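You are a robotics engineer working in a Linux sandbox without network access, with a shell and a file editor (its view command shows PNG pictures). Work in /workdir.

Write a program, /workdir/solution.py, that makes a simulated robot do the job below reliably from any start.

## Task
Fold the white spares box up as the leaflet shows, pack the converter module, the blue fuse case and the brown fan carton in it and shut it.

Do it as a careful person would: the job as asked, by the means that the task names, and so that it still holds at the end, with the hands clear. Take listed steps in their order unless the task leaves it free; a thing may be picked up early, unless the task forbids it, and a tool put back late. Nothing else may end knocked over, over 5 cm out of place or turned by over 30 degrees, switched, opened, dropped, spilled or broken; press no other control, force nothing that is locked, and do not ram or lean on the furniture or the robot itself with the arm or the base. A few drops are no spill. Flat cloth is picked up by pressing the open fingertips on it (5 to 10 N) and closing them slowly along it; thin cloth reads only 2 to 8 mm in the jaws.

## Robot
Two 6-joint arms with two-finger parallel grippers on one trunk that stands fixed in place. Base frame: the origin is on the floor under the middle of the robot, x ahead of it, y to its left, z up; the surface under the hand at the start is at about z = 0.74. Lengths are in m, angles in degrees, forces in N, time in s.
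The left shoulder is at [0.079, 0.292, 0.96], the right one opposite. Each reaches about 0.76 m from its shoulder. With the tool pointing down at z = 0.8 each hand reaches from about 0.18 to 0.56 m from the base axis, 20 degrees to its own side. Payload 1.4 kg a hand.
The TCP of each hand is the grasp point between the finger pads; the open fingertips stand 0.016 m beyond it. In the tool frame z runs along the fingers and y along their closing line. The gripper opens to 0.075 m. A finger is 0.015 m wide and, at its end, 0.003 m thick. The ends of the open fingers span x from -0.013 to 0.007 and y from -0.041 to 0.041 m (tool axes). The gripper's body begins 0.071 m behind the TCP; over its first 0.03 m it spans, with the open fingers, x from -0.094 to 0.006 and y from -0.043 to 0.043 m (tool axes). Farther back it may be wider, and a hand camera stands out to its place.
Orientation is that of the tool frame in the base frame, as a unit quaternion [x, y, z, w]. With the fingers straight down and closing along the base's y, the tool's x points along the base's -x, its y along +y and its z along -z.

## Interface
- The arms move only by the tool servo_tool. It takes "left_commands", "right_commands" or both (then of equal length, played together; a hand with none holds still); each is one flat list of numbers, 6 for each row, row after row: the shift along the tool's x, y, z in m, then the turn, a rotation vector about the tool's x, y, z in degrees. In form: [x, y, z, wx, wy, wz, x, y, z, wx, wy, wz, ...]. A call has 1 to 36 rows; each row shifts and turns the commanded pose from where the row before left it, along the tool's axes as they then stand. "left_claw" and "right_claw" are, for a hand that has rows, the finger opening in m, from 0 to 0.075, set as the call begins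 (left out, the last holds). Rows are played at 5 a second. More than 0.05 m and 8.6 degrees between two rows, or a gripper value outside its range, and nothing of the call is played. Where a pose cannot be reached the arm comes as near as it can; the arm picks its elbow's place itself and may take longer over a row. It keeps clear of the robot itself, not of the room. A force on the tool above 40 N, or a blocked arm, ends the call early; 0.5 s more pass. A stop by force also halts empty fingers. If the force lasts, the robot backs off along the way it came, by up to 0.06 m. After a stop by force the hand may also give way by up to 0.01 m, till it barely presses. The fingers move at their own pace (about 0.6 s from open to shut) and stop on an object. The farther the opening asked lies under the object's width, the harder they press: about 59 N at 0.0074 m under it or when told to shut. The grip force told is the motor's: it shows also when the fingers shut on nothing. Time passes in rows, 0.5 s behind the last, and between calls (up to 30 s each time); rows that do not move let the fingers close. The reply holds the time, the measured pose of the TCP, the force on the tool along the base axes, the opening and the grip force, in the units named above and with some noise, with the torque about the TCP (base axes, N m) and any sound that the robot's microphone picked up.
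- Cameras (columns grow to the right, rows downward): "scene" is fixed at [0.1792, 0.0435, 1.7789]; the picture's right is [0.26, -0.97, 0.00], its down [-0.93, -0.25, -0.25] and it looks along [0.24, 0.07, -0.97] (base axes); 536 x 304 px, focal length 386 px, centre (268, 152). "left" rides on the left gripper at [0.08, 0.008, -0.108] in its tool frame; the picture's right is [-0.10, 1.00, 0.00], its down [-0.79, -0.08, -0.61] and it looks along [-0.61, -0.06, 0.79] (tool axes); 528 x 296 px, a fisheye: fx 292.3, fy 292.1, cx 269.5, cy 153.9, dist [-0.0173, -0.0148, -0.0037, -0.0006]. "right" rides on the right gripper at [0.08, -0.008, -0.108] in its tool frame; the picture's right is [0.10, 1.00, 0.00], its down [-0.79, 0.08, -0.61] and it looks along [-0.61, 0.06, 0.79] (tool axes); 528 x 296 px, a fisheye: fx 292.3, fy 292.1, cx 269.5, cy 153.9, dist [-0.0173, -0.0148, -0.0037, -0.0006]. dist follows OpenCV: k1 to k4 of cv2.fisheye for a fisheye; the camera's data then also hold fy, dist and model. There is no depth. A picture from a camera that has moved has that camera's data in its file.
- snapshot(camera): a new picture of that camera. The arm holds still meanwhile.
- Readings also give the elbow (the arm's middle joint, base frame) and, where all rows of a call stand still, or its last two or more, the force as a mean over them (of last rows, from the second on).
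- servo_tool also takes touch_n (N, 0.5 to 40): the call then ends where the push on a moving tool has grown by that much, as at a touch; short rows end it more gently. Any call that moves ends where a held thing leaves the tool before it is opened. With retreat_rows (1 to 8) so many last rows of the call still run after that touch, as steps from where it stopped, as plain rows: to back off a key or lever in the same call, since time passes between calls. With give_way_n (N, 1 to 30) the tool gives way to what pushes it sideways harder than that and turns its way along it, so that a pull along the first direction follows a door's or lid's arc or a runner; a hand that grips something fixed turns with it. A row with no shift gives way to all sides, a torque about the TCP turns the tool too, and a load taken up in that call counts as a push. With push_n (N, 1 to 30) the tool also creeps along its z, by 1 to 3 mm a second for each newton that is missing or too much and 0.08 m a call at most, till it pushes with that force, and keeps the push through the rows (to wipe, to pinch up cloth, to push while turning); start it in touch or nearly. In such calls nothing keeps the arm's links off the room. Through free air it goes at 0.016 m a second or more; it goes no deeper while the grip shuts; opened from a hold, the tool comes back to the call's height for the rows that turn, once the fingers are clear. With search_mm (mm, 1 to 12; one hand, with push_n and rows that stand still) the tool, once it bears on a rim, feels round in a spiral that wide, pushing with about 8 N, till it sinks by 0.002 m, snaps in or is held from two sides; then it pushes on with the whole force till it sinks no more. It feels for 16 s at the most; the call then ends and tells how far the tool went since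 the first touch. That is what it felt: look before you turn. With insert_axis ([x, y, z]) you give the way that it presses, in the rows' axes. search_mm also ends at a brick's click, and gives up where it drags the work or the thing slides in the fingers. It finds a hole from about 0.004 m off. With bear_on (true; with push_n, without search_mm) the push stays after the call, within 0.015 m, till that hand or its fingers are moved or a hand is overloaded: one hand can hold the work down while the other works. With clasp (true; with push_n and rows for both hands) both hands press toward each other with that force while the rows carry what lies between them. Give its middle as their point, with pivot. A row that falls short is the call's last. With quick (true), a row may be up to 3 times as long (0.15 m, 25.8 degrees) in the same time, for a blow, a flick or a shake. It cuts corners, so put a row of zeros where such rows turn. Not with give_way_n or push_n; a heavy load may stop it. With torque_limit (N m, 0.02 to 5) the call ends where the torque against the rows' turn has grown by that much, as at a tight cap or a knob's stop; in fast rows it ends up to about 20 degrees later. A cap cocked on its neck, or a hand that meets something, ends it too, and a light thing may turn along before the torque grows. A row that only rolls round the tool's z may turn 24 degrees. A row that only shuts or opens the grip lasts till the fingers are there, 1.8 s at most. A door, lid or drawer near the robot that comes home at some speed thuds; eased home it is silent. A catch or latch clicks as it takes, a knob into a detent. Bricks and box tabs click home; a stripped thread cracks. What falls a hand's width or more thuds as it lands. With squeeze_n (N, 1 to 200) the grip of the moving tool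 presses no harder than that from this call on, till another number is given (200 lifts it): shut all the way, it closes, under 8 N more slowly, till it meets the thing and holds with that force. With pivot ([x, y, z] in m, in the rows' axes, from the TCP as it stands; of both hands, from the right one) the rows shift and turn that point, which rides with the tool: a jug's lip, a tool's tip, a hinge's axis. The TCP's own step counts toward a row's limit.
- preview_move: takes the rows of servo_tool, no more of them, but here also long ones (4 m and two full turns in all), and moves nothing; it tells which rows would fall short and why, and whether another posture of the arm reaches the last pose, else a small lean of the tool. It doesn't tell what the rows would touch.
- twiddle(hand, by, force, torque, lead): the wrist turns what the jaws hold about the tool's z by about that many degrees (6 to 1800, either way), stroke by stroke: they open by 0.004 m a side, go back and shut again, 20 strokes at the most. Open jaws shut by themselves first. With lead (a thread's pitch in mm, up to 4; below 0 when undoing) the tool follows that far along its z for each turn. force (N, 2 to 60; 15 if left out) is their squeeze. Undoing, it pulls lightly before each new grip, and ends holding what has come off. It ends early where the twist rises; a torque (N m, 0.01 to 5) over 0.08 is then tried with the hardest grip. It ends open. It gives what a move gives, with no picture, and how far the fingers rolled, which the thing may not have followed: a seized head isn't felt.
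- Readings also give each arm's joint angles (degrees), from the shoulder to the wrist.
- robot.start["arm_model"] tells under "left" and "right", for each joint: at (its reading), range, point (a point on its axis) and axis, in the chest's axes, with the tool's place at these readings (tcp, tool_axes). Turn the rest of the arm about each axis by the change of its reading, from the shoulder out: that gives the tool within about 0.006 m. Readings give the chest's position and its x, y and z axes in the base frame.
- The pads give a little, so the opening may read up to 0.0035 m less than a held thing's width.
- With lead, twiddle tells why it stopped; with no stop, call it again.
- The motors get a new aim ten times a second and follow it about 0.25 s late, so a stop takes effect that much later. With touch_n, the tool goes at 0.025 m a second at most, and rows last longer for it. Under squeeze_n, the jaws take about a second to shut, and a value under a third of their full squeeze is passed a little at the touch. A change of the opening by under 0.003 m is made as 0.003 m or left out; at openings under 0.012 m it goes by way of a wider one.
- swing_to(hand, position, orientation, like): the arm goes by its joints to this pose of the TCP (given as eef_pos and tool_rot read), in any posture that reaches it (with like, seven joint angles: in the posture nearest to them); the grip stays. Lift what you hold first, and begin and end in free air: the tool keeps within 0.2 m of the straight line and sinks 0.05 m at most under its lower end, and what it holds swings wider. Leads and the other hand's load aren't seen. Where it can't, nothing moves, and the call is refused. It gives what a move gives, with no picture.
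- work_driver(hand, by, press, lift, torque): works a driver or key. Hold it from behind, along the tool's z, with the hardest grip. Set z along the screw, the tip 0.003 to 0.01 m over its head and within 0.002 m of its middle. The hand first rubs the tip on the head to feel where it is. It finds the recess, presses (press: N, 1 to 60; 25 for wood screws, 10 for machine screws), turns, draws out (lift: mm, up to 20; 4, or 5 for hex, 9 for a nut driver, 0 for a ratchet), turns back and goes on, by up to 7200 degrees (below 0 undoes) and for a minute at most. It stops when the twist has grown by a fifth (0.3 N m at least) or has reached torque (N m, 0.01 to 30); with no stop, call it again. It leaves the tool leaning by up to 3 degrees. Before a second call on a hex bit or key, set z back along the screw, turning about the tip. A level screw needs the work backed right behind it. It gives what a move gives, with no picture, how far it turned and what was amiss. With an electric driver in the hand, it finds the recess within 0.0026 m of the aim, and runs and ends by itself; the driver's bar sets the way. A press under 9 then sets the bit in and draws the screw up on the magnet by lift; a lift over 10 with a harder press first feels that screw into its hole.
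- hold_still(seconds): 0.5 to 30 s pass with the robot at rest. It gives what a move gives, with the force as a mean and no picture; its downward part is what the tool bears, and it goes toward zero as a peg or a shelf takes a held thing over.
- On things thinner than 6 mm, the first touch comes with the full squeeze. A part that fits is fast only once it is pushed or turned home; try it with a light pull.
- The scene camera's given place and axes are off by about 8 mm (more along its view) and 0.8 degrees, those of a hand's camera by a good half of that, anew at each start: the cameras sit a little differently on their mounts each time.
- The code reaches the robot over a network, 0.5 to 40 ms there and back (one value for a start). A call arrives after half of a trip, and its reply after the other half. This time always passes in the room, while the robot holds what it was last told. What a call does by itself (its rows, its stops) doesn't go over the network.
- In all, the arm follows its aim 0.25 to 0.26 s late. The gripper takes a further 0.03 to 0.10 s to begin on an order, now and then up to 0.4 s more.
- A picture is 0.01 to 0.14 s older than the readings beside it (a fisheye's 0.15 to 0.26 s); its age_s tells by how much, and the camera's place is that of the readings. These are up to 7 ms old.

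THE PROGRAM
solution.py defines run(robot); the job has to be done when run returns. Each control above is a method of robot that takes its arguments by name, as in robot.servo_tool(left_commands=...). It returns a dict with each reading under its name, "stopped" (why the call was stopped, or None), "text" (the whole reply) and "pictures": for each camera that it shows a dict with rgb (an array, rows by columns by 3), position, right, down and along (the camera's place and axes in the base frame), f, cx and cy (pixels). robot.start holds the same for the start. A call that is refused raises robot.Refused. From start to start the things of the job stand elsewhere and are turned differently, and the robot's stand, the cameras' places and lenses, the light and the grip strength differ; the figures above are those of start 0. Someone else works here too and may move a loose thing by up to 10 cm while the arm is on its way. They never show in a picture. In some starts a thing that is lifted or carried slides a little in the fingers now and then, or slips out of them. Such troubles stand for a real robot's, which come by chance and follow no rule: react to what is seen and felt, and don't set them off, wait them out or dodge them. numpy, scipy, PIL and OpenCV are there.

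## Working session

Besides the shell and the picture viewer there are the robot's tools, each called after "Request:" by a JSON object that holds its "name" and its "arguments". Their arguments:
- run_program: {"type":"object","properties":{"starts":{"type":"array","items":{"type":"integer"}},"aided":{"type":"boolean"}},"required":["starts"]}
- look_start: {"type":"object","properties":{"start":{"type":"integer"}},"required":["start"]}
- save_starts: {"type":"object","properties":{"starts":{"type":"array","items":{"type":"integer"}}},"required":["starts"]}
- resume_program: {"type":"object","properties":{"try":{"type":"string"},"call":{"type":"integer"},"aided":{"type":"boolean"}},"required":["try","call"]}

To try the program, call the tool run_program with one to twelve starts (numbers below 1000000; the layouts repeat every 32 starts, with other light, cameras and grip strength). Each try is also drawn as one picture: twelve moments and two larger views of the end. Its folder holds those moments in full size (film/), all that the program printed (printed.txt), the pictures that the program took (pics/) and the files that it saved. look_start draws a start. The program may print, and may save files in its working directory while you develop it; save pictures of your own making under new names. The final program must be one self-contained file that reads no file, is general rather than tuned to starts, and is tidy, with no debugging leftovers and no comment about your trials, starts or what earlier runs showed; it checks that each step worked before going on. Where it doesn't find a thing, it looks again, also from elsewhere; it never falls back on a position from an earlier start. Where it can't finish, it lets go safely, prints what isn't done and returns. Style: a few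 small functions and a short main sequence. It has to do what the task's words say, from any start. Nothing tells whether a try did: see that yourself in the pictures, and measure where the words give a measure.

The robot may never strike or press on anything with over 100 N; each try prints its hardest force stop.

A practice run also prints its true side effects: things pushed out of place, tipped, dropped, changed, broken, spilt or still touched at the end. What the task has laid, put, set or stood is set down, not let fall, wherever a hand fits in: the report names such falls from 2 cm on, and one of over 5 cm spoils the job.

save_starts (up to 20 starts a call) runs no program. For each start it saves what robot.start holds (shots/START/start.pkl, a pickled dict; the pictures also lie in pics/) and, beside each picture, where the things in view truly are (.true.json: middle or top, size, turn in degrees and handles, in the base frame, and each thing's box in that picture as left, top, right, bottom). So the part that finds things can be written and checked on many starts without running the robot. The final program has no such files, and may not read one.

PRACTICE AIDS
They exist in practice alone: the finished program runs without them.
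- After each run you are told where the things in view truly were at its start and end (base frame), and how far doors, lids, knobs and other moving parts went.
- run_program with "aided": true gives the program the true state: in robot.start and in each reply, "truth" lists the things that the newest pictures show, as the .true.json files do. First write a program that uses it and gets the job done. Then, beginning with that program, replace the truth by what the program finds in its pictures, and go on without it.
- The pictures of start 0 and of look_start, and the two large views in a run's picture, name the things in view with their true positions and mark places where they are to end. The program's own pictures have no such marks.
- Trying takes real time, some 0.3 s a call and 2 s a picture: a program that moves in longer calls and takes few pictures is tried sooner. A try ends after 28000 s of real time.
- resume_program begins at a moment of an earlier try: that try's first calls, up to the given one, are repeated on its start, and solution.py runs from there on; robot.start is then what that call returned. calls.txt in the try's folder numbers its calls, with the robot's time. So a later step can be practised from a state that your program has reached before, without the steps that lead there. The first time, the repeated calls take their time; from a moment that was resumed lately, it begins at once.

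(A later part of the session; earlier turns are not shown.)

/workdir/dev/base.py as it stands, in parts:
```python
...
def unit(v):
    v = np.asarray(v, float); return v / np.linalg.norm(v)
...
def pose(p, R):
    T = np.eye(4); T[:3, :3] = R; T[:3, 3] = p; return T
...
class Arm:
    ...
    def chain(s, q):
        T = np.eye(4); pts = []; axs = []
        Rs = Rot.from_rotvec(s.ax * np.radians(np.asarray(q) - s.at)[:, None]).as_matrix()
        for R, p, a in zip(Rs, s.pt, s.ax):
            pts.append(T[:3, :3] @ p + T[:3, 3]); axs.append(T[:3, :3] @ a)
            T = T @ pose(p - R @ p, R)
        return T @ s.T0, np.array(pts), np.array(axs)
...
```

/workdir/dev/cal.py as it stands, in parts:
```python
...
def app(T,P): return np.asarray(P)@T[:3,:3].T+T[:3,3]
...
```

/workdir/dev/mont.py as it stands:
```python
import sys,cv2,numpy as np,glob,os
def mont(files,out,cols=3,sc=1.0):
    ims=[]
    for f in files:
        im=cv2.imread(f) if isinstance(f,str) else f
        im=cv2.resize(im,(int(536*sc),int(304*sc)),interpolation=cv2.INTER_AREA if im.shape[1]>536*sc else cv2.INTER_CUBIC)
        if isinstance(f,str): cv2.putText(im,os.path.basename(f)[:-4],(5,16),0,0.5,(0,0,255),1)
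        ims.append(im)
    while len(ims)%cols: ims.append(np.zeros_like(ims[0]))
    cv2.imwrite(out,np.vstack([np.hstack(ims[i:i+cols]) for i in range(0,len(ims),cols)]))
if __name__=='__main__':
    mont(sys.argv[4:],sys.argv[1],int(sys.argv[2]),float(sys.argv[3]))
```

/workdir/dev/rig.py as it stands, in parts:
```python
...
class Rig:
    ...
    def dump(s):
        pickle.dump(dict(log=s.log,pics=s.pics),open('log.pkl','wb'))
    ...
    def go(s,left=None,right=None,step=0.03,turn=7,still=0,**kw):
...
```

Request:
{"name": "run_program", "arguments": {"starts": [0]}}

```text
start 0: the program ran to its end; ended at 0 s after 1 calls; force stops 0; side effects: none; picture: runs/018_start0/film.png
truly, at the start (base frame, m): white spares box middle [0.415, 0.133, 0.741], turned -5.0 degrees; converter module middle [0.571, -0.081, 0.749], turned -130.0 degrees; white spares box inside top [0.415, 0.135, 0.743], turned -5.0 degrees; blue fuse case middle [0.406, -0.308, 0.749], turned -120.0 degrees; brown fan carton middle [0.434, -0.145, 0.749], turned 18.0 degrees; white spares box left side middle [0.287, 0.144, 0.741], turned to 0.0 degrees (shut 90.0, open 0.0); white spares box back wall middle [0.424, 0.241, 0.741], turned to -0.0 degrees (shut 90.0, open 0.0); white spares box left back ear middle [0.297, 0.251, 0.741], turned to 0.0 degrees (shut 90.0, open 0.0); white spares box front wall middle [0.406, 0.025, 0.741], turned to -0.0 degrees (shut 90.0, open 0.0); white spares box left front ear middle [0.278, 0.037, 0.741], turned to -0.0 degrees (shut 90.0, open 0.0); white spares box wall top middle [0.403, -0.005, 0.741], turned to -0.0 degrees (shut 90.0, open 0.0); white spares box right side middle [0.543, 0.122, 0.741], turned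 to 0.0 degrees (shut 90.0, open 0.0); white spares box lid middle [0.433, 0.344, 0.741], turned to 0.0 degrees (shut 90.0, open 0.0); white spares box left lid wing middle [0.317, 0.357, 0.741], turned to 0.0 degrees (shut 90.0, open 0.0); white spares box right back ear middle [0.552, 0.229, 0.741], turned to 0.0 degrees (shut 90.0, open 0.0); white spares box inner wall middle [0.4, -0.034, 0.741], turned to -0.0 degrees (shut 90.0, open 0.0)
truly, at the end (base frame, m): white spares box middle [0.415, 0.133, 0.741], turned -5.0 degrees; converter module middle [0.571, -0.081, 0.749], turned -130.0 degrees; white spares box inside top [0.415, 0.135, 0.743], turned -5.0 degrees; blue fuse case middle [0.406, -0.308, 0.749], turned -120.0 degrees; brown fan carton middle [0.434, -0.145, 0.749], turned 18.0 degrees; white spares box left side middle [0.287, 0.144, 0.741], turned to 0.0 degrees (shut 90.0, open 0.0); white spares box back wall middle [0.424, 0.241, 0.741], turned to -0.0 degrees (shut 90.0, open 0.0); white spares box left back ear middle [0.297, 0.251, 0.741], turned to 0.0 degrees (shut 90.0, open 0.0); white spares box front wall middle [0.406, 0.025, 0.741], turned to -0.0 degrees (shut 90.0, open 0.0); white spares box left front ear middle [0.278, 0.037, 0.741], turned to -0.0 degrees (shut 90.0, open 0.0); white spares box wall top middle [0.403, -0.005, 0.741], turned to -0.0 degrees (shut 90.0, open 0.0); white spares box right side middle [0.543, 0.122, 0.741], turned to 0.0 degrees (shut 90.0, open 0.0); white spares box lid middle [0.433, 0.344, 0.741], turned to 0.0 degrees (shut 90.0, open 0.0); white spares box left lid wing middle [0.317, 0.357, 0.741], turned to 0.0 degrees (shut 90.0, open 0.0); white spares box right back ear middle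 [0.552, 0.229, 0.741], turned to 0.0 degrees (shut 90.0, open 0.0); white spares box inner wall middle [0.4, -0.034, 0.741], turned to -0.0 degrees (shut 90.0, open 0.0)
truly, parts that move: white spares box left side turns from 90 (shut) to 0 (open) degrees: 0 at the start, 0 to 0 on the way, 0 at the end; white spares box back wall turns from 90 (shut) to 0 (open) degrees: -0 at the start, -0 to -0 on the way, -0 at the end; white spares box left back ear turns from 90 (shut) to 0 (open) degrees: 0 at the start, 0 to 0 on the way, 0 at the end; white spares box front wall turns from 90 (shut) to 0 (open) degrees: -0 at the start, -0 to -0 on the way, -0 at the end; white spares box left front ear turns from 90 (shut) to 0 (open) degrees: -0 at the start, -0 to -0 on the way, -0 at the end; white spares box wall top turns from 90 (shut) to 0 (open) degrees: -0 at the start, -0 to -0 on the way, -0 at the end; white spares box right side turns from 90 (shut) to 0 (open) degrees: 0 at the start, 0 to 0 on the way, 0 at the end; white spares box lid turns from 90 (shut) to 0 (open) degrees: 0 at the start, 0 to 0 on the way, 0 at the end
0.26454949378967285 {'stopped': None, 'text': 'left hand would fall short: row 9, 10, 11 (row 9: the arm would meet the other arm; short by 0.009 m and 0.0 degrees; another posture of the arm reaches the last pose)\nright hand would fall short: row 10, 11 (row 10: the arm would meet the other arm; short by 0.011 m and 0.0 degrees; another posture of the arm reaches the last pose)', 'left hand would fall short': 'row 9, 10, 11 (row 9: the arm would meet the other arm; short by 0.009 m and 0.0 degrees; another posture of the arm reaches the last pose)', 'right hand would fall short': 'row 10, 11 (row 10: the arm would meet the other arm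; short by 0.011 m and 0.0 degrees; another posture of the arm reaches the last pose)', 'pictures': {}}
```

```bash
cd /workdir; cat > solution.py <<'EOF'
import sys; sys.path.insert(0,'/workdir/dev')
from cal import *
def run(robot):
    g=Rig(robot); rng=np.random.default_rng(1); out=[]
    def rows(h,Ts):
        cur=g.cmd[h]; o=[]
        for T in Ts:
            D=inv(cur)@T; o+=list(D[:3,3])+list(np.degrees(Rot.from_matrix(D[:3,:3]).as_rotvec())); cur=T
        return [float(x) for x in o]
    def rR(mx):
        a=rng.uniform(0,360); return rot([np.cos(a),np.sin(a),0],rng.uniform(0,mx))@rot([0,0,1],rng.uniform(-140,140))@DOWN
    def path(h,Ts):
        q=g.q(h); qs=[]; A=g.arm[h]
        for T in Ts:
            q,e=A.ik(T,q)
            if e>3e-4 or (np.abs(q-A.rng.mean(1))>np.diff(A.rng,axis=1)[:,0]/2-6).any(): break
            qs.append(q)
        return qs
    def lead(h,T,n=4):
        A=g.cmd[h]; v=Rot.from_matrix(A[:3,:3].T@T[:3,:3]).as_rotvec()
        return [pose(A[:3,3]+(T[:3,3]-A[:3,3])*k/n,A[:3,:3]@Rot.from_rotvec(v*k/n).as_matrix()) for k in range(1,n+1)]
    g.go(left=pose([.33,.3,.92],DOWN),right=pose([.33,-.3,.92],DOWN))
    for mode,N in (('arm',500),('body',250)):
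      k=0
      while k<N:
        if k==N//2 or k==0: g.go(left=g.cmd['left'],right=g.cmd['right'],left_claw=0.075*(k==0),right_claw=0.075*(k==0),still=3)
        if mode=='arm':
            c=np.array([rng.uniform(.25,.48),rng.uniform(-.15,.15),rng.uniform(.76,.84)]); d=unit([rng.uniform(-1,1),1,rng.uniform(-.15,.15)])
            RL,RR=rR(55),rR(55)
            L=[pose(c+d*t,RL) for t in np.linspace(.19,0,32)]; R=[pose(c-d*t,RR) for t in np.linspace(.19,0,32)]
        else:
            y=rng.uniform(-.15,.55); z=rng.uniform(.755,.86); RL=rR(50)
            L=[pose([x,y,z],RL) for x in np.linspace(.4,.09,32)]; R=[pose([.2,-.6,.95],DOWN)]*32
        ql,qr=path('left',L),path('right',R); n=min(len(ql),len(qr))
        if n<14: continue
        r=robot.preview_move(left_commands=rows('left',lead('left',L[0])+L[1:n]),right_commands=rows('right',lead('right',R[0])+R[1:n]))
        out.append(dict(mode=mode,open=k<N//2,L=L[:n],R=R[:n],ql=ql[:n],qr=qr[:n],text=r['text'])); k+=1
    pickle.dump(dict(out=out,arm=g.arm),open('probe.pkl','wb'))
EOF
```

```text
(no output)
```

Request:
{"name": "run_program", "arguments": {"starts": [0], "aided": true}}

```text
start 0: the program ran to its end; ended at 63 s after 758 calls; force stops 0; side effects: none; picture: runs/019_start0/film.png
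truly, at the start (base frame, m): white spares box middle [0.415, 0.133, 0.741], turned -5.0 degrees; converter module middle [0.571, -0.081, 0.749], turned -130.0 degrees; white spares box inside top [0.415, 0.135, 0.743], turned -5.0 degrees; blue fuse case middle [0.406, -0.308, 0.749], turned -120.0 degrees; brown fan carton middle [0.434, -0.145, 0.749], turned 18.0 degrees; white spares box left side middle [0.287, 0.144, 0.741], turned to 0.0 degrees (shut 90.0, open 0.0); white spares box back wall middle [0.424, 0.241, 0.741], turned to -0.0 degrees (shut 90.0, open 0.0); white spares box left back ear middle [0.297, 0.251, 0.741], turned to 0.0 degrees (shut 90.0, open 0.0); white spares box front wall middle [0.406, 0.025, 0.741], turned to -0.0 degrees (shut 90.0, open 0.0); white spares box left front ear middle [0.278, 0.037, 0.741], turned to -0.0 degrees (shut 90.0, open 0.0); white spares box wall top middle [0.403, -0.005, 0.741], turned to -0.0 degrees (shut 90.0, open 0.0); white spares box right side middle [0.543, 0.122, 0.741], turned to 0.0 degrees (shut 90.0, open 0.0); white spares box lid middle [0.433, 0.344, 0.741], turned to 0.0 degrees (shut 90.0, open 0.0); white spares box left lid wing middle [0.317, 0.357, 0.741], turned to 0.0 degrees (shut 90.0, open 0.0); white spares box right back ear middle [0.552, 0.229, 0.741], turned to 0.0 degrees (shut 90.0, open 0.0); white spares box inner wall middle [0.4, -0.034, 0.741], turned to -0.0 degrees (shut 90.0, open 0.0)
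truly, at the end (base frame, m): white spares box middle [0.415, 0.133, 0.741], turned -5.0 degrees; converter module middle [0.571, -0.081, 0.749], turned -130.0 degrees; white spares box inside top [0.415, 0.135, 0.743], turned -5.0 degrees; blue fuse case middle [0.406, -0.308, 0.749], turned -120.0 degrees; brown fan carton middle [0.434, -0.145, 0.749], turned 18.0 degrees; white spares box left back ear middle [0.297, 0.251, 0.741], turned to 0.0 degrees (shut 90.0, open 0.0); white spares box left lid wing middle [0.317, 0.357, 0.741], turned to 0.0 degrees (shut 90.0, open 0.0); white spares box back wall middle [0.424, 0.241, 0.741], turned to -0.0 degrees (shut 90.0, open 0.0); white spares box lid middle [0.433, 0.344, 0.741], turned to 0.0 degrees (shut 90.0, open 0.0); white spares box left side middle [0.287, 0.144, 0.741], turned to 0.0 degrees (shut 90.0, open 0.0); white spares box lid flap middle [0.442, 0.442, 0.741], turned to 0.0 degrees (shut 90.0, open 0.0); white spares box right lid wing middle [0.551, 0.337, 0.741], turned to 0.0 degrees (shut 90.0, open 0.0); white spares box right back ear middle [0.552, 0.229, 0.741], turned to 0.0 degrees (shut 90.0, open 0.0); white spares box left front ear middle [0.278, 0.037, 0.741], turned to -0.0 degrees (shut 90.0, open 0.0); white spares box inner wall middle [0.4, -0.034, 0.741], turned to -0.0 degrees (shut 90.0, open 0.0); white spares box right side middle [0.543, 0.122, 0.741], turned to 0.0 degrees (shut 90.0, open 0.0)
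truly, parts that move: white spares box left side turns from 90 (shut) to 0 (open) degrees: 0 at the start, 0 to 0 on the way, 0 at the end; white spares box back wall turns from 90 (shut) to 0 (open) degrees: -0 at the start, -0 to -0 on the way, -0 at the end; white spares box left back ear turns from 90 (shut) to 0 (open) degrees: 0 at the start, 0 to 0 on the way, 0 at the end; white spares box front wall turns from 90 (shut) to 0 (open) degrees: -0 at the start, -0 to -0 on the way, -0 at the end; white spares box left front ear turns from 90 (shut) to 0 (open) degrees: -0 at the start, -0 to -0 on the way, -0 at the end; white spares box wall top turns from 90 (shut) to 0 (open) degrees: -0 at the start, -0 to -0 on the way, -0 at the end; white spares box right side turns from 90 (shut) to 0 (open) degrees: 0 at the start, 0 to 0 on the way, 0 at the end; white spares box lid turns from 90 (shut) to 0 (open) degrees: 0 at the start, 0 to 0 on the way, 0 at the end
```

```bash
cd /workdir; cat > dev/colfit.py <<'EOF'
import sys; sys.path.insert(0,'/workdir/dev')
from cal import *
import re,collections
d=pickle.load(open('runs/019_start0/probe.pkl','rb')); A=d['arm']
c=collections.Counter()
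for o in d['out']:
    m=re.findall(r'\(row (\d+): ([^;]*);',o['text'])
    if m:
        k,why=min((int(a),b) for a,b in m); o['k']=k-4; o['why']=why
    else: o['k']=None; o['why']='ok'
    c[o['mode'],o['why'],o['k'] is not None and o['k']<=0]+=1
if __name__=='__main__':
    for k,v in c.items(): print(k,v)
    T,p,a=A['left'].chain(A['left'].at); print(T,p,a,A['left'].rng,sep='\n'); print(app(inv(T),p))
EOF
python3 dev/colfit.py; python3 dev/mont.py v/m.png 2 2 shots/2/pics/000_scene.png shots/3/pics/000_scene.png runs/019_start0/film/11*
```

```text
('arm', 'ok', False) 284
('arm', "the arm would meet the robot's body", True) 112
('arm', 'the arm would meet the other arm', False) 100
('arm', "the arm would meet the robot's body", False) 4
('body', "the arm would meet the robot's body", False) 223
('body', 'ok', False) 27
[[-1.      0.0023  0.0046  0.3612]
 [ 0.0023  1.      0.0008  0.1602]
 [-0.0046  0.0008 -1.      0.9526]
 [ 0.      0.      0.      1.    ]]
[[0.06   0.2999 0.9191]
 [0.0785 0.2923 0.96  ]
 [0.1707 0.2549 1.2045]
 [0.4042 0.1601 1.1931]
 [0.4411 0.1451 1.1193]
 [0.4046 0.16   1.0838]]
[[ 0.      0.     -1.    ]
 [ 0.3764  0.9265  0.    ]
 [ 0.3764  0.9265  0.    ]
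 [ 0.3764  0.9265  0.    ]
 [ 0.9265 -0.3764  0.004 ]
 [-0.0046 -0.0008  1.    ]]
[[-148.  173.]
 [ -88.  118.]
 [   2.  175.]
 [ -88.   88.]
 [   2.  178.]
 [-118.  118.]]
[[ 0.3017  0.139   0.0322]
 [ 0.283   0.1315 -0.0086]
 [ 0.1896  0.0945 -0.2527]
 [-0.0441  0.0002 -0.2403]
 [-0.0807 -0.0148 -0.1663]
 [-0.044   0.     -0.131 ]]
```

View /workdir/v/m.png

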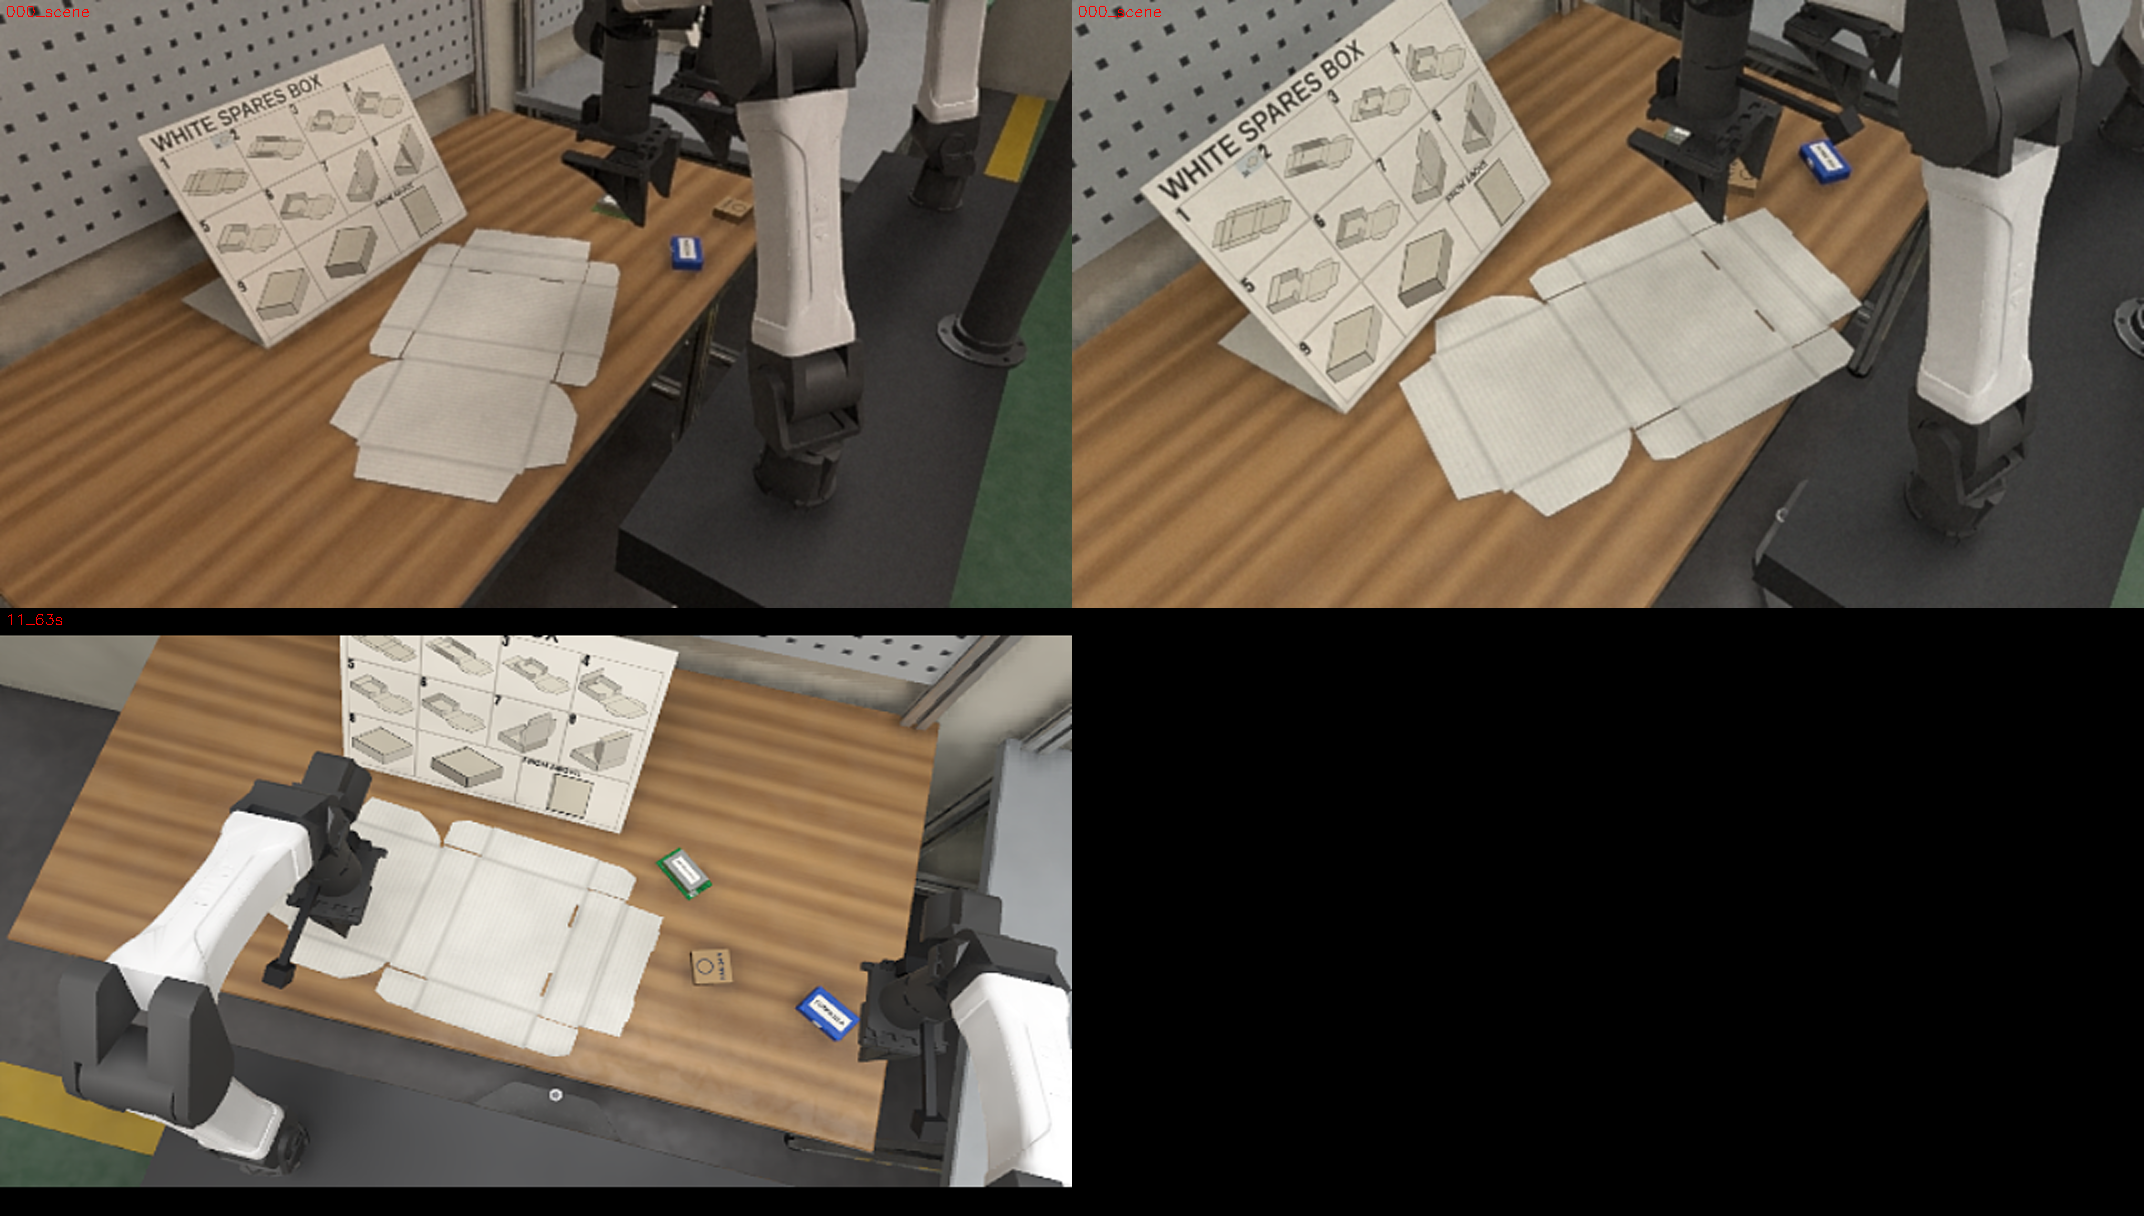

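```bash
cd /workdir; cat > dev/colfit2.py <<'EOF'
from colfit import *
def segd(a0,a1,b0,b1):
    u=a1-a0; v=b1-b0; w=a0-b0; dot=lambda p,q:(p*q).sum(-1)
    a,b,c,d,e=dot(u,u)+1e-12,dot(u,v),dot(v,v)+1e-12,dot(u,w),dot(v,w)
    s=np.clip((b*e-c*d)/(a*c-b*b+1e-14),0,1); t=np.clip((b*s+e)/c,0,1); s=np.clip((b*t-d)/a,0,1)
    return np.linalg.norm(w+u*s[...,None]-v*t[...,None],axis=-1)
rec=[]
for o in d['out']:
    if o['mode']!='arm' or 'body' in o['why']: continue
    n=len(o['L']); k=o['k']
    for j,lab in ([(k-1,1),(k,-1)] if k is not None else [(n-1,1),(n-4,1),(n-8,1)]):
        rec.append((lab,o['open'],k is not None,[A[h].chain(o[q][j])[:2] for h,q in(('left','ql'),('right','qr'))]))
lab=np.array([r[0] for r in rec]); op=np.array([r[1] for r in rec])
Ts=np.array([[r[3][i][0] for r in rec] for i in (0,1)]); Ps=np.array([[r[3][i][1] for r in rec] for i in (0,1)])
def caps(x,i):
    T=Ts[i]; P=Ps[i]; f=lambda p:(T[:,:3,:3]@np.broadcast_to(p,(len(T),3))[...,None])[...,0]+T[:,:3,3]
    y=np.where(op,x[0],x[1])[:,None]*[0,1,0]
    C=[(f(y+[x[2],0,x[3]]),f(y+[x[4],0,-.06]),x[5]),(f(-y+[x[2],0,x[3]]),f(-y+[x[4],0,-.06]),x[5]),
       (f([x[6],0,x[7]]),f([x[8],0,x[7]]),x[9]),(f([x[10],0,x[11]]),f([-.02,0,x[11]]),x[12]),
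       (f([-.044,0,-.11]),f([-.044,0,x[17]]),x[13]),(P[:,4],P[:,3],x[14]),(P[:,3],P[:,2],x[15]),(f([-.044,x[16],x[7]]),f([-.044,-x[16],x[7]]),x[18])]
    return np.array([c[0] for c in C]),np.array([c[1] for c in C]),np.array([c[2] for c in C])
def dist(x):
    a0,a1,ra=caps(x,0); b0,b1,rb=caps(x,1)
    return (segd(a0[:,None],a1[:,None],b0[None],b1[None])-ra[:,None,None]-rb[None,:,None]).reshape(-1,len(lab))
x0=np.array([.04,.005,0,.0,-.02,.012,-.07,-.09,-.01,.04,.08,-.108,.025,.045,.045,.045,.03,-.18,.03])
def res(x):
    m=dist(x).min(0); return np.r_[np.maximum(0,.002-lab*m)*1000,(x-x0)*100]
r=least_squares(res,x0,loss='soft_l1',f_scale=2); x=r.x; print(np.round(x*1000))
m=dist(x); mm=m.min(0)*1000
print('viol',(lab*mm<0).sum(),len(lab),np.round(np.sort(lab*mm)[:25]))
print(collections.Counter(tuple(sorted(divmod(int(k),8))) for k in m.argmin(0)[lab<0]))
print([(len(o['L']),o['k']) for o in d['out'][:40]])
EOF
python3 dev/colfit2.py
```

```text
[  90.   35.   52.   29.  -38.   -0. -213.  -84.   21.   -0.  150.  -93.   -0.  -92.    2.  -80.  213. -230.    0.]
viol 114 1052 [-66. -64. -53. -49. -46. -43. -43. -42. -42. -35. -32. -31. -31. -30. -23. -22. -22. -21. -20. -20. -20. -19. -19. -17. -17.]
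Counter({(2, 7): 22, (7, 7): 16, (3, 7): 9, (5, 7): 9, (1, 2): 7, (3, 3): 6, (1, 1): 4, (2, 3): 4, (0, 7): 4, (2, 2): 4, (1, 7): 4, (0, 0): 3, (0, 1): 2, (0, 5): 1, (1, 3): 1, (2, 5): 1, (3, 5): 1, (0, 3): 1, (0, 2): 1})
[(32, None), (32, None), (16, 0), (32, 0), (32, None), (32, None), (32, None), (32, 30), (26, None), (32, -1), (32, None), (32, 20), (21, None), (32, 23), (28, None), (30, None), (28, 21), (30, 25), (32, None), (23, None), (32, None), (32, None), (32, 0), (32, None), (32, None), (32, 0), (32, 28), (27, 25), (32, None), (32, None), (16, None), (32, None), (14, None), (25, None), (32, None), (32, None), (16, None), (32, None), (32, None), (21, None)]
```

```bash
cd /workdir; python3 - <<'EOF'
import sys; sys.path.insert(0,'/workdir/dev')
from colfit import *
for o in d['out'][:14]: print(len(o['L']),o['text'][:330].replace('\n',' // '))
EOF
```

```text
32 every row is in reach
32 every row is in reach
16 right hand would fall short: row 4, 5, 6, 7, 8, 9, 10, 11, 12, 13, 14, 15, 16, 17, 18, 19 (row 4: the arm would meet the robot's body; short by 0.079 m and 19.0 degrees; another posture of the arm reaches the last pose)
32 right hand would fall short: row 4, 5, 6, 7, 8, 9, 10, 11, 12 (row 4: the arm would meet the robot's body; short by 0.047 m and 8.0 degrees; another posture of the arm reaches the last pose)
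32 every row is in reach
32 every row is in reach
32 every row is in reach
32 left hand would fall short: row 34 (row 34: the arm would meet the other arm; short by 0.006 m and 0.0 degrees; another posture of the arm reaches the last pose)
26 every row is in reach
32 left hand would fall short: row 3, 4, 5, 6, 7, 8, 9, 10, 11, 12, 13, 14, 15, 16, 17, 18, 19, 20 (row 3: the arm would meet the robot's body; short by 0.03 m and 5.0 degrees; another posture of the arm reaches the last pose) // right hand would fall short: row 23 (row 23: the arm would meet the other arm; short by 0.006 m and 0.0 de
32 every row is in reach
32 left hand would fall short: row 24 (row 24: the arm would meet the other arm; short by 0.003 m and 0.0 degrees; another posture of the arm reaches the last pose)
21 every row is in reach
32 left hand would fall short: row 27 (row 27: the arm would meet the other arm; short by 0.005 m and 0.0 degrees; another posture of the arm reaches the last pose)
```

```bash
cd /workdir; cp runs/019_start0/probe.pkl v/probe_body.pkl; cat > solution.py <<'EOF'
import sys; sys.path.insert(0,'/workdir/dev')
from cal import *
def run(robot):
    g=Rig(robot); rng=np.random.default_rng(1); out=[]; g.strict=False
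    def rows(h,Ts):
        cur=g.cmd[h]; o=[]
        for T in Ts:
            D=inv(cur)@T; o+=list(D[:3,3])+list(np.degrees(Rot.from_matrix(D[:3,:3]).as_rotvec())); cur=T
        return [float(x) for x in o]
    def rR(mx,yaw=140):
        a=rng.uniform(0,360); return rot([np.cos(a),np.sin(a),0],rng.uniform(0,mx))@rot([0,0,1],rng.uniform(-yaw,yaw))@DOWN
    def path(h,Ts):
        q=g.q(h); qs=[]; A=g.arm[h]
        for T in Ts:
            q,e=A.ik(T,q)
            if e>3e-4 or (np.abs(q-A.rng.mean(1))>np.diff(A.rng,axis=1)[:,0]/2-6).any(): break
            qs.append(q)
        return qs
    def lead(h,T,n=4):
        A=g.cmd[h]; v=Rot.from_matrix(A[:3,:3].T@T[:3,:3]).as_rotvec()
        return [pose(A[:3,3]+(T[:3,3]-A[:3,3])*k/n,A[:3,:3]@Rot.from_rotvec(v*k/n).as_matrix()) for k in range(1,n+1)]
    g.go(left=pose([.35,.45,.92],DOWN),right=pose([.35,-.2,.88],DOWN))
    for i in range(60):
        while True:
            R=pose([rng.uniform(.33,.42),rng.uniform(-.1,.0),.84],rR(45,170))
            if len(path('right',lead('right',R,12)))==12 and 'every' in robot.preview_move(right_commands=rows('right',lead('right',R,12)))['text']: break
        g.go(left=g.cmd['left'],right=R,left_claw=0.075*(i<30),right_claw=0.075*(i<30),still=2,step=.045,turn=8)
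        k=0
        for _ in range(100):
            c=R[:3,3]+[0,0,rng.uniform(-.04,.05)]; d=unit([rng.uniform(-.6,.6),1,rng.uniform(-.1,.1)]); RL=rR(50,170)
            L=[pose(c+d*t,RL) for t in np.linspace(.28,0,33)]
            ql=path('left',L); n=len(ql)
            if n<20: continue
            r=robot.preview_move(left_commands=rows('left',lead('left',L[0])+L[1:n]))
            out.append(dict(mode='arm',open=i<30,L=L[:n],ql=ql,qr=[g.q('right')]*n,text=r['text'])); k+=1
            if k==10: break
    pickle.dump(dict(out=out,arm=g.arm),open('probe.pkl','wb'))
EOF
sed -i 's/019_start0/020_start0/' dev/colfit.py
```

```text
(no output)
```

Request:
{"name": "run_program", "arguments": {"starts": [0], "aided": true}}

```text
start 0: the program ran to its end; ended at 191 s after 721 calls; force stops 0; side effects: none; picture: runs/020_start0/film.png
truly, at the start (base frame, m): white spares box middle [0.415, 0.133, 0.741], turned -5.0 degrees; converter module middle [0.571, -0.081, 0.749], turned -130.0 degrees; white spares box inside top [0.415, 0.135, 0.743], turned -5.0 degrees; blue fuse case middle [0.406, -0.308, 0.749], turned -120.0 degrees; brown fan carton middle [0.434, -0.145, 0.749], turned 18.0 degrees; white spares box left side middle [0.287, 0.144, 0.741], turned to 0.0 degrees (shut 90.0, open 0.0); white spares box back wall middle [0.424, 0.241, 0.741], turned to -0.0 degrees (shut 90.0, open 0.0); white spares box left back ear middle [0.297, 0.251, 0.741], turned to 0.0 degrees (shut 90.0, open 0.0); white spares box front wall middle [0.406, 0.025, 0.741], turned to -0.0 degrees (shut 90.0, open 0.0); white spares box left front ear middle [0.278, 0.037, 0.741], turned to -0.0 degrees (shut 90.0, open 0.0); white spares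 box wall top middle [0.403, -0.005, 0.741], turned to -0.0 degrees (shut 90.0, open 0.0); white spares box right side middle [0.543, 0.122, 0.741], turned to 0.0 degrees (shut 90.0, open 0.0); white spares box lid middle [0.433, 0.344, 0.741], turned to 0.0 degrees (shut 90.0, open 0.0); white spares box left lid wing middle [0.317, 0.357, 0.741], turned to 0.0 degrees (shut 90.0, open 0.0); white spares box right back ear middle [0.552, 0.229, 0.741], turned to 0.0 degrees (shut 90.0, open 0.0); white spares box inner wall middle [0.4, -0.034, 0.741], turned to -0.0 degrees (shut 90.0, open 0.0)
truly, at the end (base frame, m): white spares box middle [0.415, 0.133, 0.741], turned -5.0 degrees; converter module middle [0.571, -0.081, 0.749], turned -130.0 degrees; white spares box inside top [0.415, 0.135, 0.743], turned -5.0 degrees; blue fuse case middle [0.406, -0.308, 0.749], turned -120.0 degrees; brown fan carton middle [0.434, -0.145, 0.749], turned 18.0 degrees; white spares box inner wall middle [0.4, -0.034, 0.741], turned to -0.0 degrees (shut 90.0, open 0.0); white spares box wall top middle [0.403, -0.005, 0.741], turned to -0.0 degrees (shut 90.0, open 0.0); white spares box front wall middle [0.406, 0.025, 0.741], turned to -0.0 degrees (shut 90.0, open 0.0); white spares box left front ear middle [0.278, 0.037, 0.741], turned to -0.0 degrees (shut 90.0, open 0.0); white spares box lid flap middle [0.442, 0.442, 0.741], turned to 0.0 degrees (shut 90.0, open 0.0); white spares box left lid wing middle [0.317, 0.357, 0.741], turned to 0.0 degrees (shut 90.0, open 0.0); white spares box lid middle [0.433, 0.344, 0.741], turned to 0.0 degrees (shut 90.0, open 0.0); white spares box right front ear middle [0.533, 0.015, 0.741], turned to -0.0 degrees (shut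 90.0, open 0.0); white spares box left side middle [0.287, 0.144, 0.741], turned to 0.0 degrees (shut 90.0, open 0.0); white spares box left back ear middle [0.297, 0.251, 0.741], turned to 0.0 degrees (shut 90.0, open 0.0); white spares box back wall middle [0.424, 0.241, 0.741], turned to -0.0 degrees (shut 90.0, open 0.0)
truly, parts that move: white spares box left side turns from 90 (shut) to 0 (open) degrees: 0 at the start, 0 to 0 on the way, 0 at the end; white spares box back wall turns from 90 (shut) to 0 (open) degrees: -0 at the start, -0 to -0 on the way, -0 at the end; white spares box left back ear turns from 90 (shut) to 0 (open) degrees: 0 at the start, 0 to 0 on the way, 0 at the end; white spares box front wall turns from 90 (shut) to 0 (open) degrees: -0 at the start, -0 to -0 on the way, -0 at the end; white spares box left front ear turns from 90 (shut) to 0 (open) degrees: -0 at the start, -0 to -0 on the way, -0 at the end; white spares box wall top turns from 90 (shut) to 0 (open) degrees: -0 at the start, -0 to -0 on the way, -0 at the end; white spares box right side turns from 90 (shut) to 0 (open) degrees: 0 at the start, 0 to 0 on the way, 0 at the end; white spares box lid turns from 90 (shut) to 0 (open) degrees: 0 at the start, 0 to 0 on the way, 0 at the end
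```

```bash
cd /workdir; python3 dev/colfit.py | head -6; python3 dev/colfit2.py
```

```text
('arm', 'ok', False) 90
('arm', 'the arm would meet the other arm', False) 467
('arm', 'the arm would meet the other arm', True) 20
('arm', "the arm would meet the robot's body", True) 23
[[-1.      0.0023  0.0046  0.3612]
 [ 0.0023  1.      0.0008  0.1602]
[  36.   18.   18.    2.  -40.    1. -105.  -89.   47.    1.  125. -111.  -14.   30.   49. -178.  106. -212.  -27.]
viol 358 1244 [-47. -46. -42. -40. -40. -36. -36. -35. -31. -30. -26. -26. -25. -25. -24. -21. -21. -20. -20. -20. -19. -19. -19. -18. -18.]
Counter({(5, 5): 337, (2, 5): 38, (4, 5): 24, (3, 5): 24, (3, 4): 18, (5, 7): 15, (4, 7): 8, (2, 4): 7, (0, 1): 4, (2, 2): 3, (1, 1): 3, (1, 5): 3, (0, 0): 2, (0, 4): 1})
[(33, None), (33, None), (33, None), (33, 32), (23, None), (30, 27), (26, None), (27, None), (33, 26), (33, 26), (23, 17), (33, 16), (28, 13), (31, 20), (27, 15), (24, 14), (33, 22), (31, 16), (31, 17), (30, 16), (33, 16), (33, 8), (33, 30), (30, 15), (33, 12), (33, 16), (33, 16), (27, 4), (33, 5), (33, 16), (33, 4), (33, 21), (33, 11), (33, 0), (25, 18), (33, 12), (33, 14), (20, 7), (33, 0), (33, 19)]
```

```bash
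cd /workdir; python3 - <<'EOF'
import sys; sys.path.insert(0,'/workdir/dev')
src=open('dev/colfit2.py').read().split("def res(x)")[0]
exec(src)
m=dist(x0); mm=m.min(0)*1000; bd=np.array([r[2] for r in rec])
print(np.percentile(mm[lab<0],[1,5,25,50,75,95,99]),np.percentile(mm[~bd],[1,5,25,50]))
for pr in set(tuple(sorted(divmod(int(k),8))) for k in m.argmin(0)[lab<0]):
    s=np.array([tuple(sorted(divmod(int(k),8)))==pr for k in m.argmin(0)])&(lab<0)
    if s.sum()>3: print(pr,s.sum(),np.round(np.percentile(mm[s],[5,25,50,75,95])))
for o in d['out'][3:60:4]: print(len(o['L']),o['text'][28:130])
EOF
```

```text
[-56.7516 -47.1977 -28.1004 -10.8089  -0.8375  10.8769  24.8282] [-52.668  -45.7599 -21.3428  -5.1411]
(3, 4) 22 [-55. -41. -35. -28. -15.]
(3, 7) 11 [-47. -41. -37. -18. -14.]
(5, 7) 18 [-14. -11.  -6.   8.  26.]
(0, 2) 9 [-44. -36. -17. -12.  -1.]
(2, 2) 69 [-50. -32. -26. -14.   3.]
(2, 5) 43 [-23.  -9.  -4.   4.  25.]
(7, 7) 13 [-35. -20. -17. -13.  -7.]
(4, 5) 30 [-10.  -6.  -2.   3.  10.]
(3, 3) 21 [-46. -37. -30. -14.  -3.]
(5, 6) 5 [-33. -27. -21.  -5.   6.]
(0, 1) 5 [-19. -16. -13.  -2.   5.]
(2, 4) 4 [-31. -29. -19.  -5.   4.]
(1, 2) 12 [-42. -20. -12. -11.  -8.]
(2, 7) 43 [-48. -29. -18.  -8.  -1.]
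(3, 5) 28 [-35. -25.  -4.   2.  12.]
(5, 5) 98 [-10.  -4.   1.   6.  13.]
(2, 3) 39 [-61. -47. -36. -25. -11.]
(1, 7) 8 [-29. -27. -23. -17.  -2.]
33 row 36 (row 36: the arm would meet the other arm; short by 0.005 m and 0.0 degrees; no clear posture r
27 
33 row 20, 21, 22, 23, 24, 25, 26, 27, 28, 29, 30, 31, 32, 33, 34, 35, 36 (row 20: the arm would meet the
24 row 18, 19, 20, 21, 22, 23, 24, 25, 26, 27 (row 18: the arm would meet the other arm; short by 0.008 m
30 row 20, 21, 22, 23, 24, 25, 26, 27, 28, 29, 30, 31, 32, 33 (row 20: the arm would meet the other arm; 
30 row 19, 20, 21, 22, 23, 24, 25, 26, 27, 28, 29, 30, 31, 32, 33 (row 19: the arm would meet the other a
27 row 8, 9, 10, 11, 12, 13, 14, 15, 16, 17, 18, 19, 20, 21, 22, 23, 24, 25, 26, 27, 28, 29, 30 (row 8: t
33 row 25, 26, 27, 28, 29, 30, 31, 32, 33, 34, 35, 36 (row 25: the arm would meet the other arm; short by
33 row 16, 17, 18, 19, 20, 21, 22, 23, 24, 25, 26, 27, 28, 29, 30, 31, 32, 33, 34, 35, 36 (row 16: the ar
33 row 23, 24, 25, 26, 27, 28, 29, 30, 31, 32, 33, 34, 35, 36 (row 23: the arm would meet the other arm; 
33 row 22, 23, 24, 25, 26, 27, 28, 29, 30, 31, 32, 33, 34, 35, 36 (row 22: the arm would meet the other a
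20 row 4, 5, 6, 7, 8, 9, 10, 11, 12, 13, 14, 15, 16, 17, 18, 19, 20, 21, 22, 23 (row 4: the arm would mee
33 row 4, 5, 6, 7, 8, 9, 10, 11, 12, 13, 14, 15, 16, 17, 18, 19, 20, 21, 22, 23, 24, 25, 26, 27, 28, 29, 
33 row 5, 6, 7, 8, 9, 10, 11, 12, 13, 14, 15, 16, 17, 18, 19, 20, 21, 22, 23, 24, 25, 26, 27, 28, 29, 30,
33 row 5, 6, 7, 8, 9, 10, 11, 12, 13, 14, 15, 16, 17, 18, 19, 20, 21, 22, 23, 24, 25, 26, 27, 28, 29, 30,
```

```bash
cd /workdir; cat > dev/colfit3.py <<'EOF'
import sys; sys.path.insert(0,'/workdir/dev')
from cal import *
import re
d=pickle.load(open('v/probe_body.pkl','rb')); A=d['arm']['left']; rec=[]
for o in d['out']:
    if o['mode']!='body': continue
    m=re.findall(r'left hand[^\n]*\(row (\d+): ([^;]*);',o['text']); k=int(m[0][0])-4 if m else None
    for j,lab in ([(k-1,1),(k,-1)] if k is not None else [(len(o['L'])-1,1)]): rec.append((lab,)+A.chain(o['ql'][j])[:2])
lab=np.array([r[0] for r in rec]); T=np.array([r[1] for r in rec]); P=np.array([r[2] for r in rec])
f=lambda p:T[:,:3,:3]@np.array(p,float)+T[:,:3,3]
def dist(x):
    C=[(f([0,0,0]),f([-.03,0,-.06]),x[4]),(f([x[5],0,-.09]),f([x[6],0,-.09]),x[7]),(f([x[8],0,-.11]),f([0,0,-.11]),x[9]),(f([-.044,0,-.11]),f([-.044,0,-.18]),x[10]),(P[:,4],P[:,3],.046)]
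    o=[]
    for a,b,r in C:
        p=a[None]+(b-a)[None]*np.linspace(0,1,8)[:,None,None]
        e=np.stack([p[...,0]-x[0],np.maximum(x[1]-p[...,2],p[...,2]-x[2]),np.abs(p[...,1])-x[3]],-1)
        dd=np.linalg.norm(np.maximum(e,0),axis=-1)+np.minimum(e.max(-1),0)
        o.append(dd.min(0)-r)
    return np.array(o)
x0=np.array([.15,.8,.86,.42,.012,-.07,-.01,.035,.08,.02,.035])
r=least_squares(lambda x:np.r_[np.maximum(0,.003-lab*dist(x).min(0))*1000,(x-x0)*100],x0,loss='soft_l1',f_scale=2); print(np.round(r.x*1000))
m=dist(r.x); print(np.round(np.sort(lab*m.min(0)*1000)[:60:3]),np.bincount(m.argmin(0)[lab<0]))
EOF
python3 dev/colfit3.py
```

```text
[167. 794. 861. 439.  12. -65. -41.  53.  90.  11.  23.]
[-31. -25. -22. -21. -21. -21. -20. -19. -19. -17. -16. -16. -15. -14. -13. -12. -12. -12. -11. -11.] [ 63 123  35   0   2]
```

```bash
cd /workdir; python3 - <<'EOF'
import sys; sys.path.insert(0,'/workdir/dev')
exec(open('dev/colfit3.py').read())
mm=m.min(0)*1000
for i in np.argsort(lab*mm)[:22]:
    print(lab[i],round(mm[i]),m[:,i].argmin(),'tcp',np.round(T[i,:3,3],2),'z',np.round(T[i,:3,2],1),'x',np.round(T[i,:3,0],1),'cam',np.round(f([.08,0,-.108])[i],2),'J5',np.round(P[i,4],2))
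EOF
```

```text
[167. 794. 861. 439.  12. -65. -41.  53.  90.  11.  23.]
[-31. -25. -22. -21. -21. -21. -20. -19. -19. -17. -16. -16. -15. -14. -13. -12. -12. -12. -11. -11.] [ 63 123  35   0   2]
-1 31 0 tcp [0.21 0.23 0.83] z [ 0.  -0.2 -1. ] x [-0.9  0.5 -0.1] cam [0.14 0.29 0.93] J5 [0.28 0.23 1.01]
-1 31 0 tcp [0.21 0.33 0.85] z [-0.1  0.6 -0.8] x [-1.  -0.   0.1] cam [0.14 0.27 0.95] J5 [0.3  0.23 0.98]
-1 26 1 tcp [0.2  0.34 0.77] z [-0.2  0.2 -0.9] x [-0.6  0.7  0.3] cam [0.18 0.38 0.9 ] J5 [0.3  0.27 0.9 ]
-1 25 1 tcp [0.22 0.13 0.83] z [-0.1 -0.3 -0.9] x [ 0.6  0.7 -0.3] cam [0.28 0.22 0.9 ] J5 [0.25 0.12 1.01]
-1 24 1 tcp [0.21 0.22 0.81] z [ 0.  -0.1 -1. ] x [-0.6  0.8 -0.1] cam [0.16 0.3  0.91] J5 [0.27 0.18 0.98]
-1 24 1 tcp [0.22 0.29 0.81] z [ 0.2  0.  -1. ] x [-0.6  0.8 -0.1] cam [0.15 0.35 0.91] J5 [0.25 0.23 0.99]
-1 22 1 tcp [0.19 0.36 0.76] z [-0.5  0.4 -0.8] x [-0.2 -0.9 -0.4] cam [0.23 0.25 0.81] J5 [0.31 0.34 0.89]
-1 21 1 tcp [0.21 0.34 0.8 ] z [-0.1 -0.2 -1. ] x [-0.5 -0.8  0.2] cam [0.18 0.3  0.92] J5 [0.28 0.43 0.94]
-1 21 0 tcp [0.2  0.16 0.86] z [ 0.  -0.6 -0.8] x [-0.5  0.7 -0.6] cam [0.16 0.28 0.9 ] J5 [0.25 0.21 1.03]
-1 21 0 tcp [0.2  0.02 0.82] z [-0.5 -0.5 -0.7] x [ 0.3  0.7 -0.7] cam [0.28 0.13 0.85] J5 [0.3  0.04 0.97]
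-1 21 0 tcp [0.2  0.14 0.83] z [-0.1 -0.2 -1. ] x [-0.6  0.8 -0.1] cam [0.16 0.23 0.93] J5 [0.27 0.12 1.  ]
-1 21 0 tcp [0.2  0.33 0.85] z [-0.1  0.  -1. ] x [-0.5 -0.9  0.1] cam [0.17 0.27 0.96] J5 [0.28 0.39 1.  ]
-1 21 0 tcp [0.2  0.02 0.85] z [-0.2 -0.5 -0.8] x [-0.1  0.9 -0.5] cam [0.21 0.15 0.91] J5 [0.26 0.04 1.03]
-1 21 0 tcp [ 0.2  -0.03  0.82] z [-0.2 -0.3 -0.9] x [-0.5 -0.8  0.4] cam [ 0.19 -0.06  0.95] J5 [0.28 0.03 0.96]
-1 21 0 tcp [0.2  0.31 0.83] z [-0.4  0.2 -0.9] x [-0.6  0.7  0.4] cam [0.19 0.34 0.96] J5 [0.32 0.23 0.94]
-1 21 0 tcp [0.2  0.33 0.8 ] z [-0.5 -0.1 -0.9] x [-0.3  0.9  0. ] cam [0.22 0.42 0.9 ] J5 [0.33 0.31 0.93]
-1 21 0 tcp [0.2  0.24 0.85] z [ 0.1  0.1 -1. ] x [-0.1  1.   0.1] cam [0.18 0.31 0.97] J5 [0.21 0.15 1.01]
-1 20 1 tcp [0.2  0.02 0.81] z [ 0. -0. -1.] x [-0.7  0.7 -0. ] cam [0.14 0.08 0.92] J5 [ 0.25 -0.05  0.98]
1 -20 4 tcp [0.27 0.07 0.8 ] z [ 0.5  0.5 -0.7] x [0.2 0.7 0.6] cam [0.23 0.08 0.93] J5 [ 0.18 -0.07  0.88]
1 -19 1 tcp [ 0.29 -0.    0.84] z [ 0.7  0.1 -0.7] x [0.4 0.8 0.5] cam [0.24 0.05 0.95] J5 [ 0.16 -0.09  0.93]
-1 19 0 tcp [0.2  0.39 0.86] z [-0.  -0.1 -1. ] x [ 0.6 -0.8  0.1] cam [0.25 0.33 0.97] J5 [0.2  0.46 1.02]
-1 19 1 tcp [0.24 0.33 0.85] z [ 0.4 -0.5 -0.7] x [-0.6 -0.8  0.2] cam [0.14 0.33 0.94] J5 [0.22 0.48 0.95]
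```

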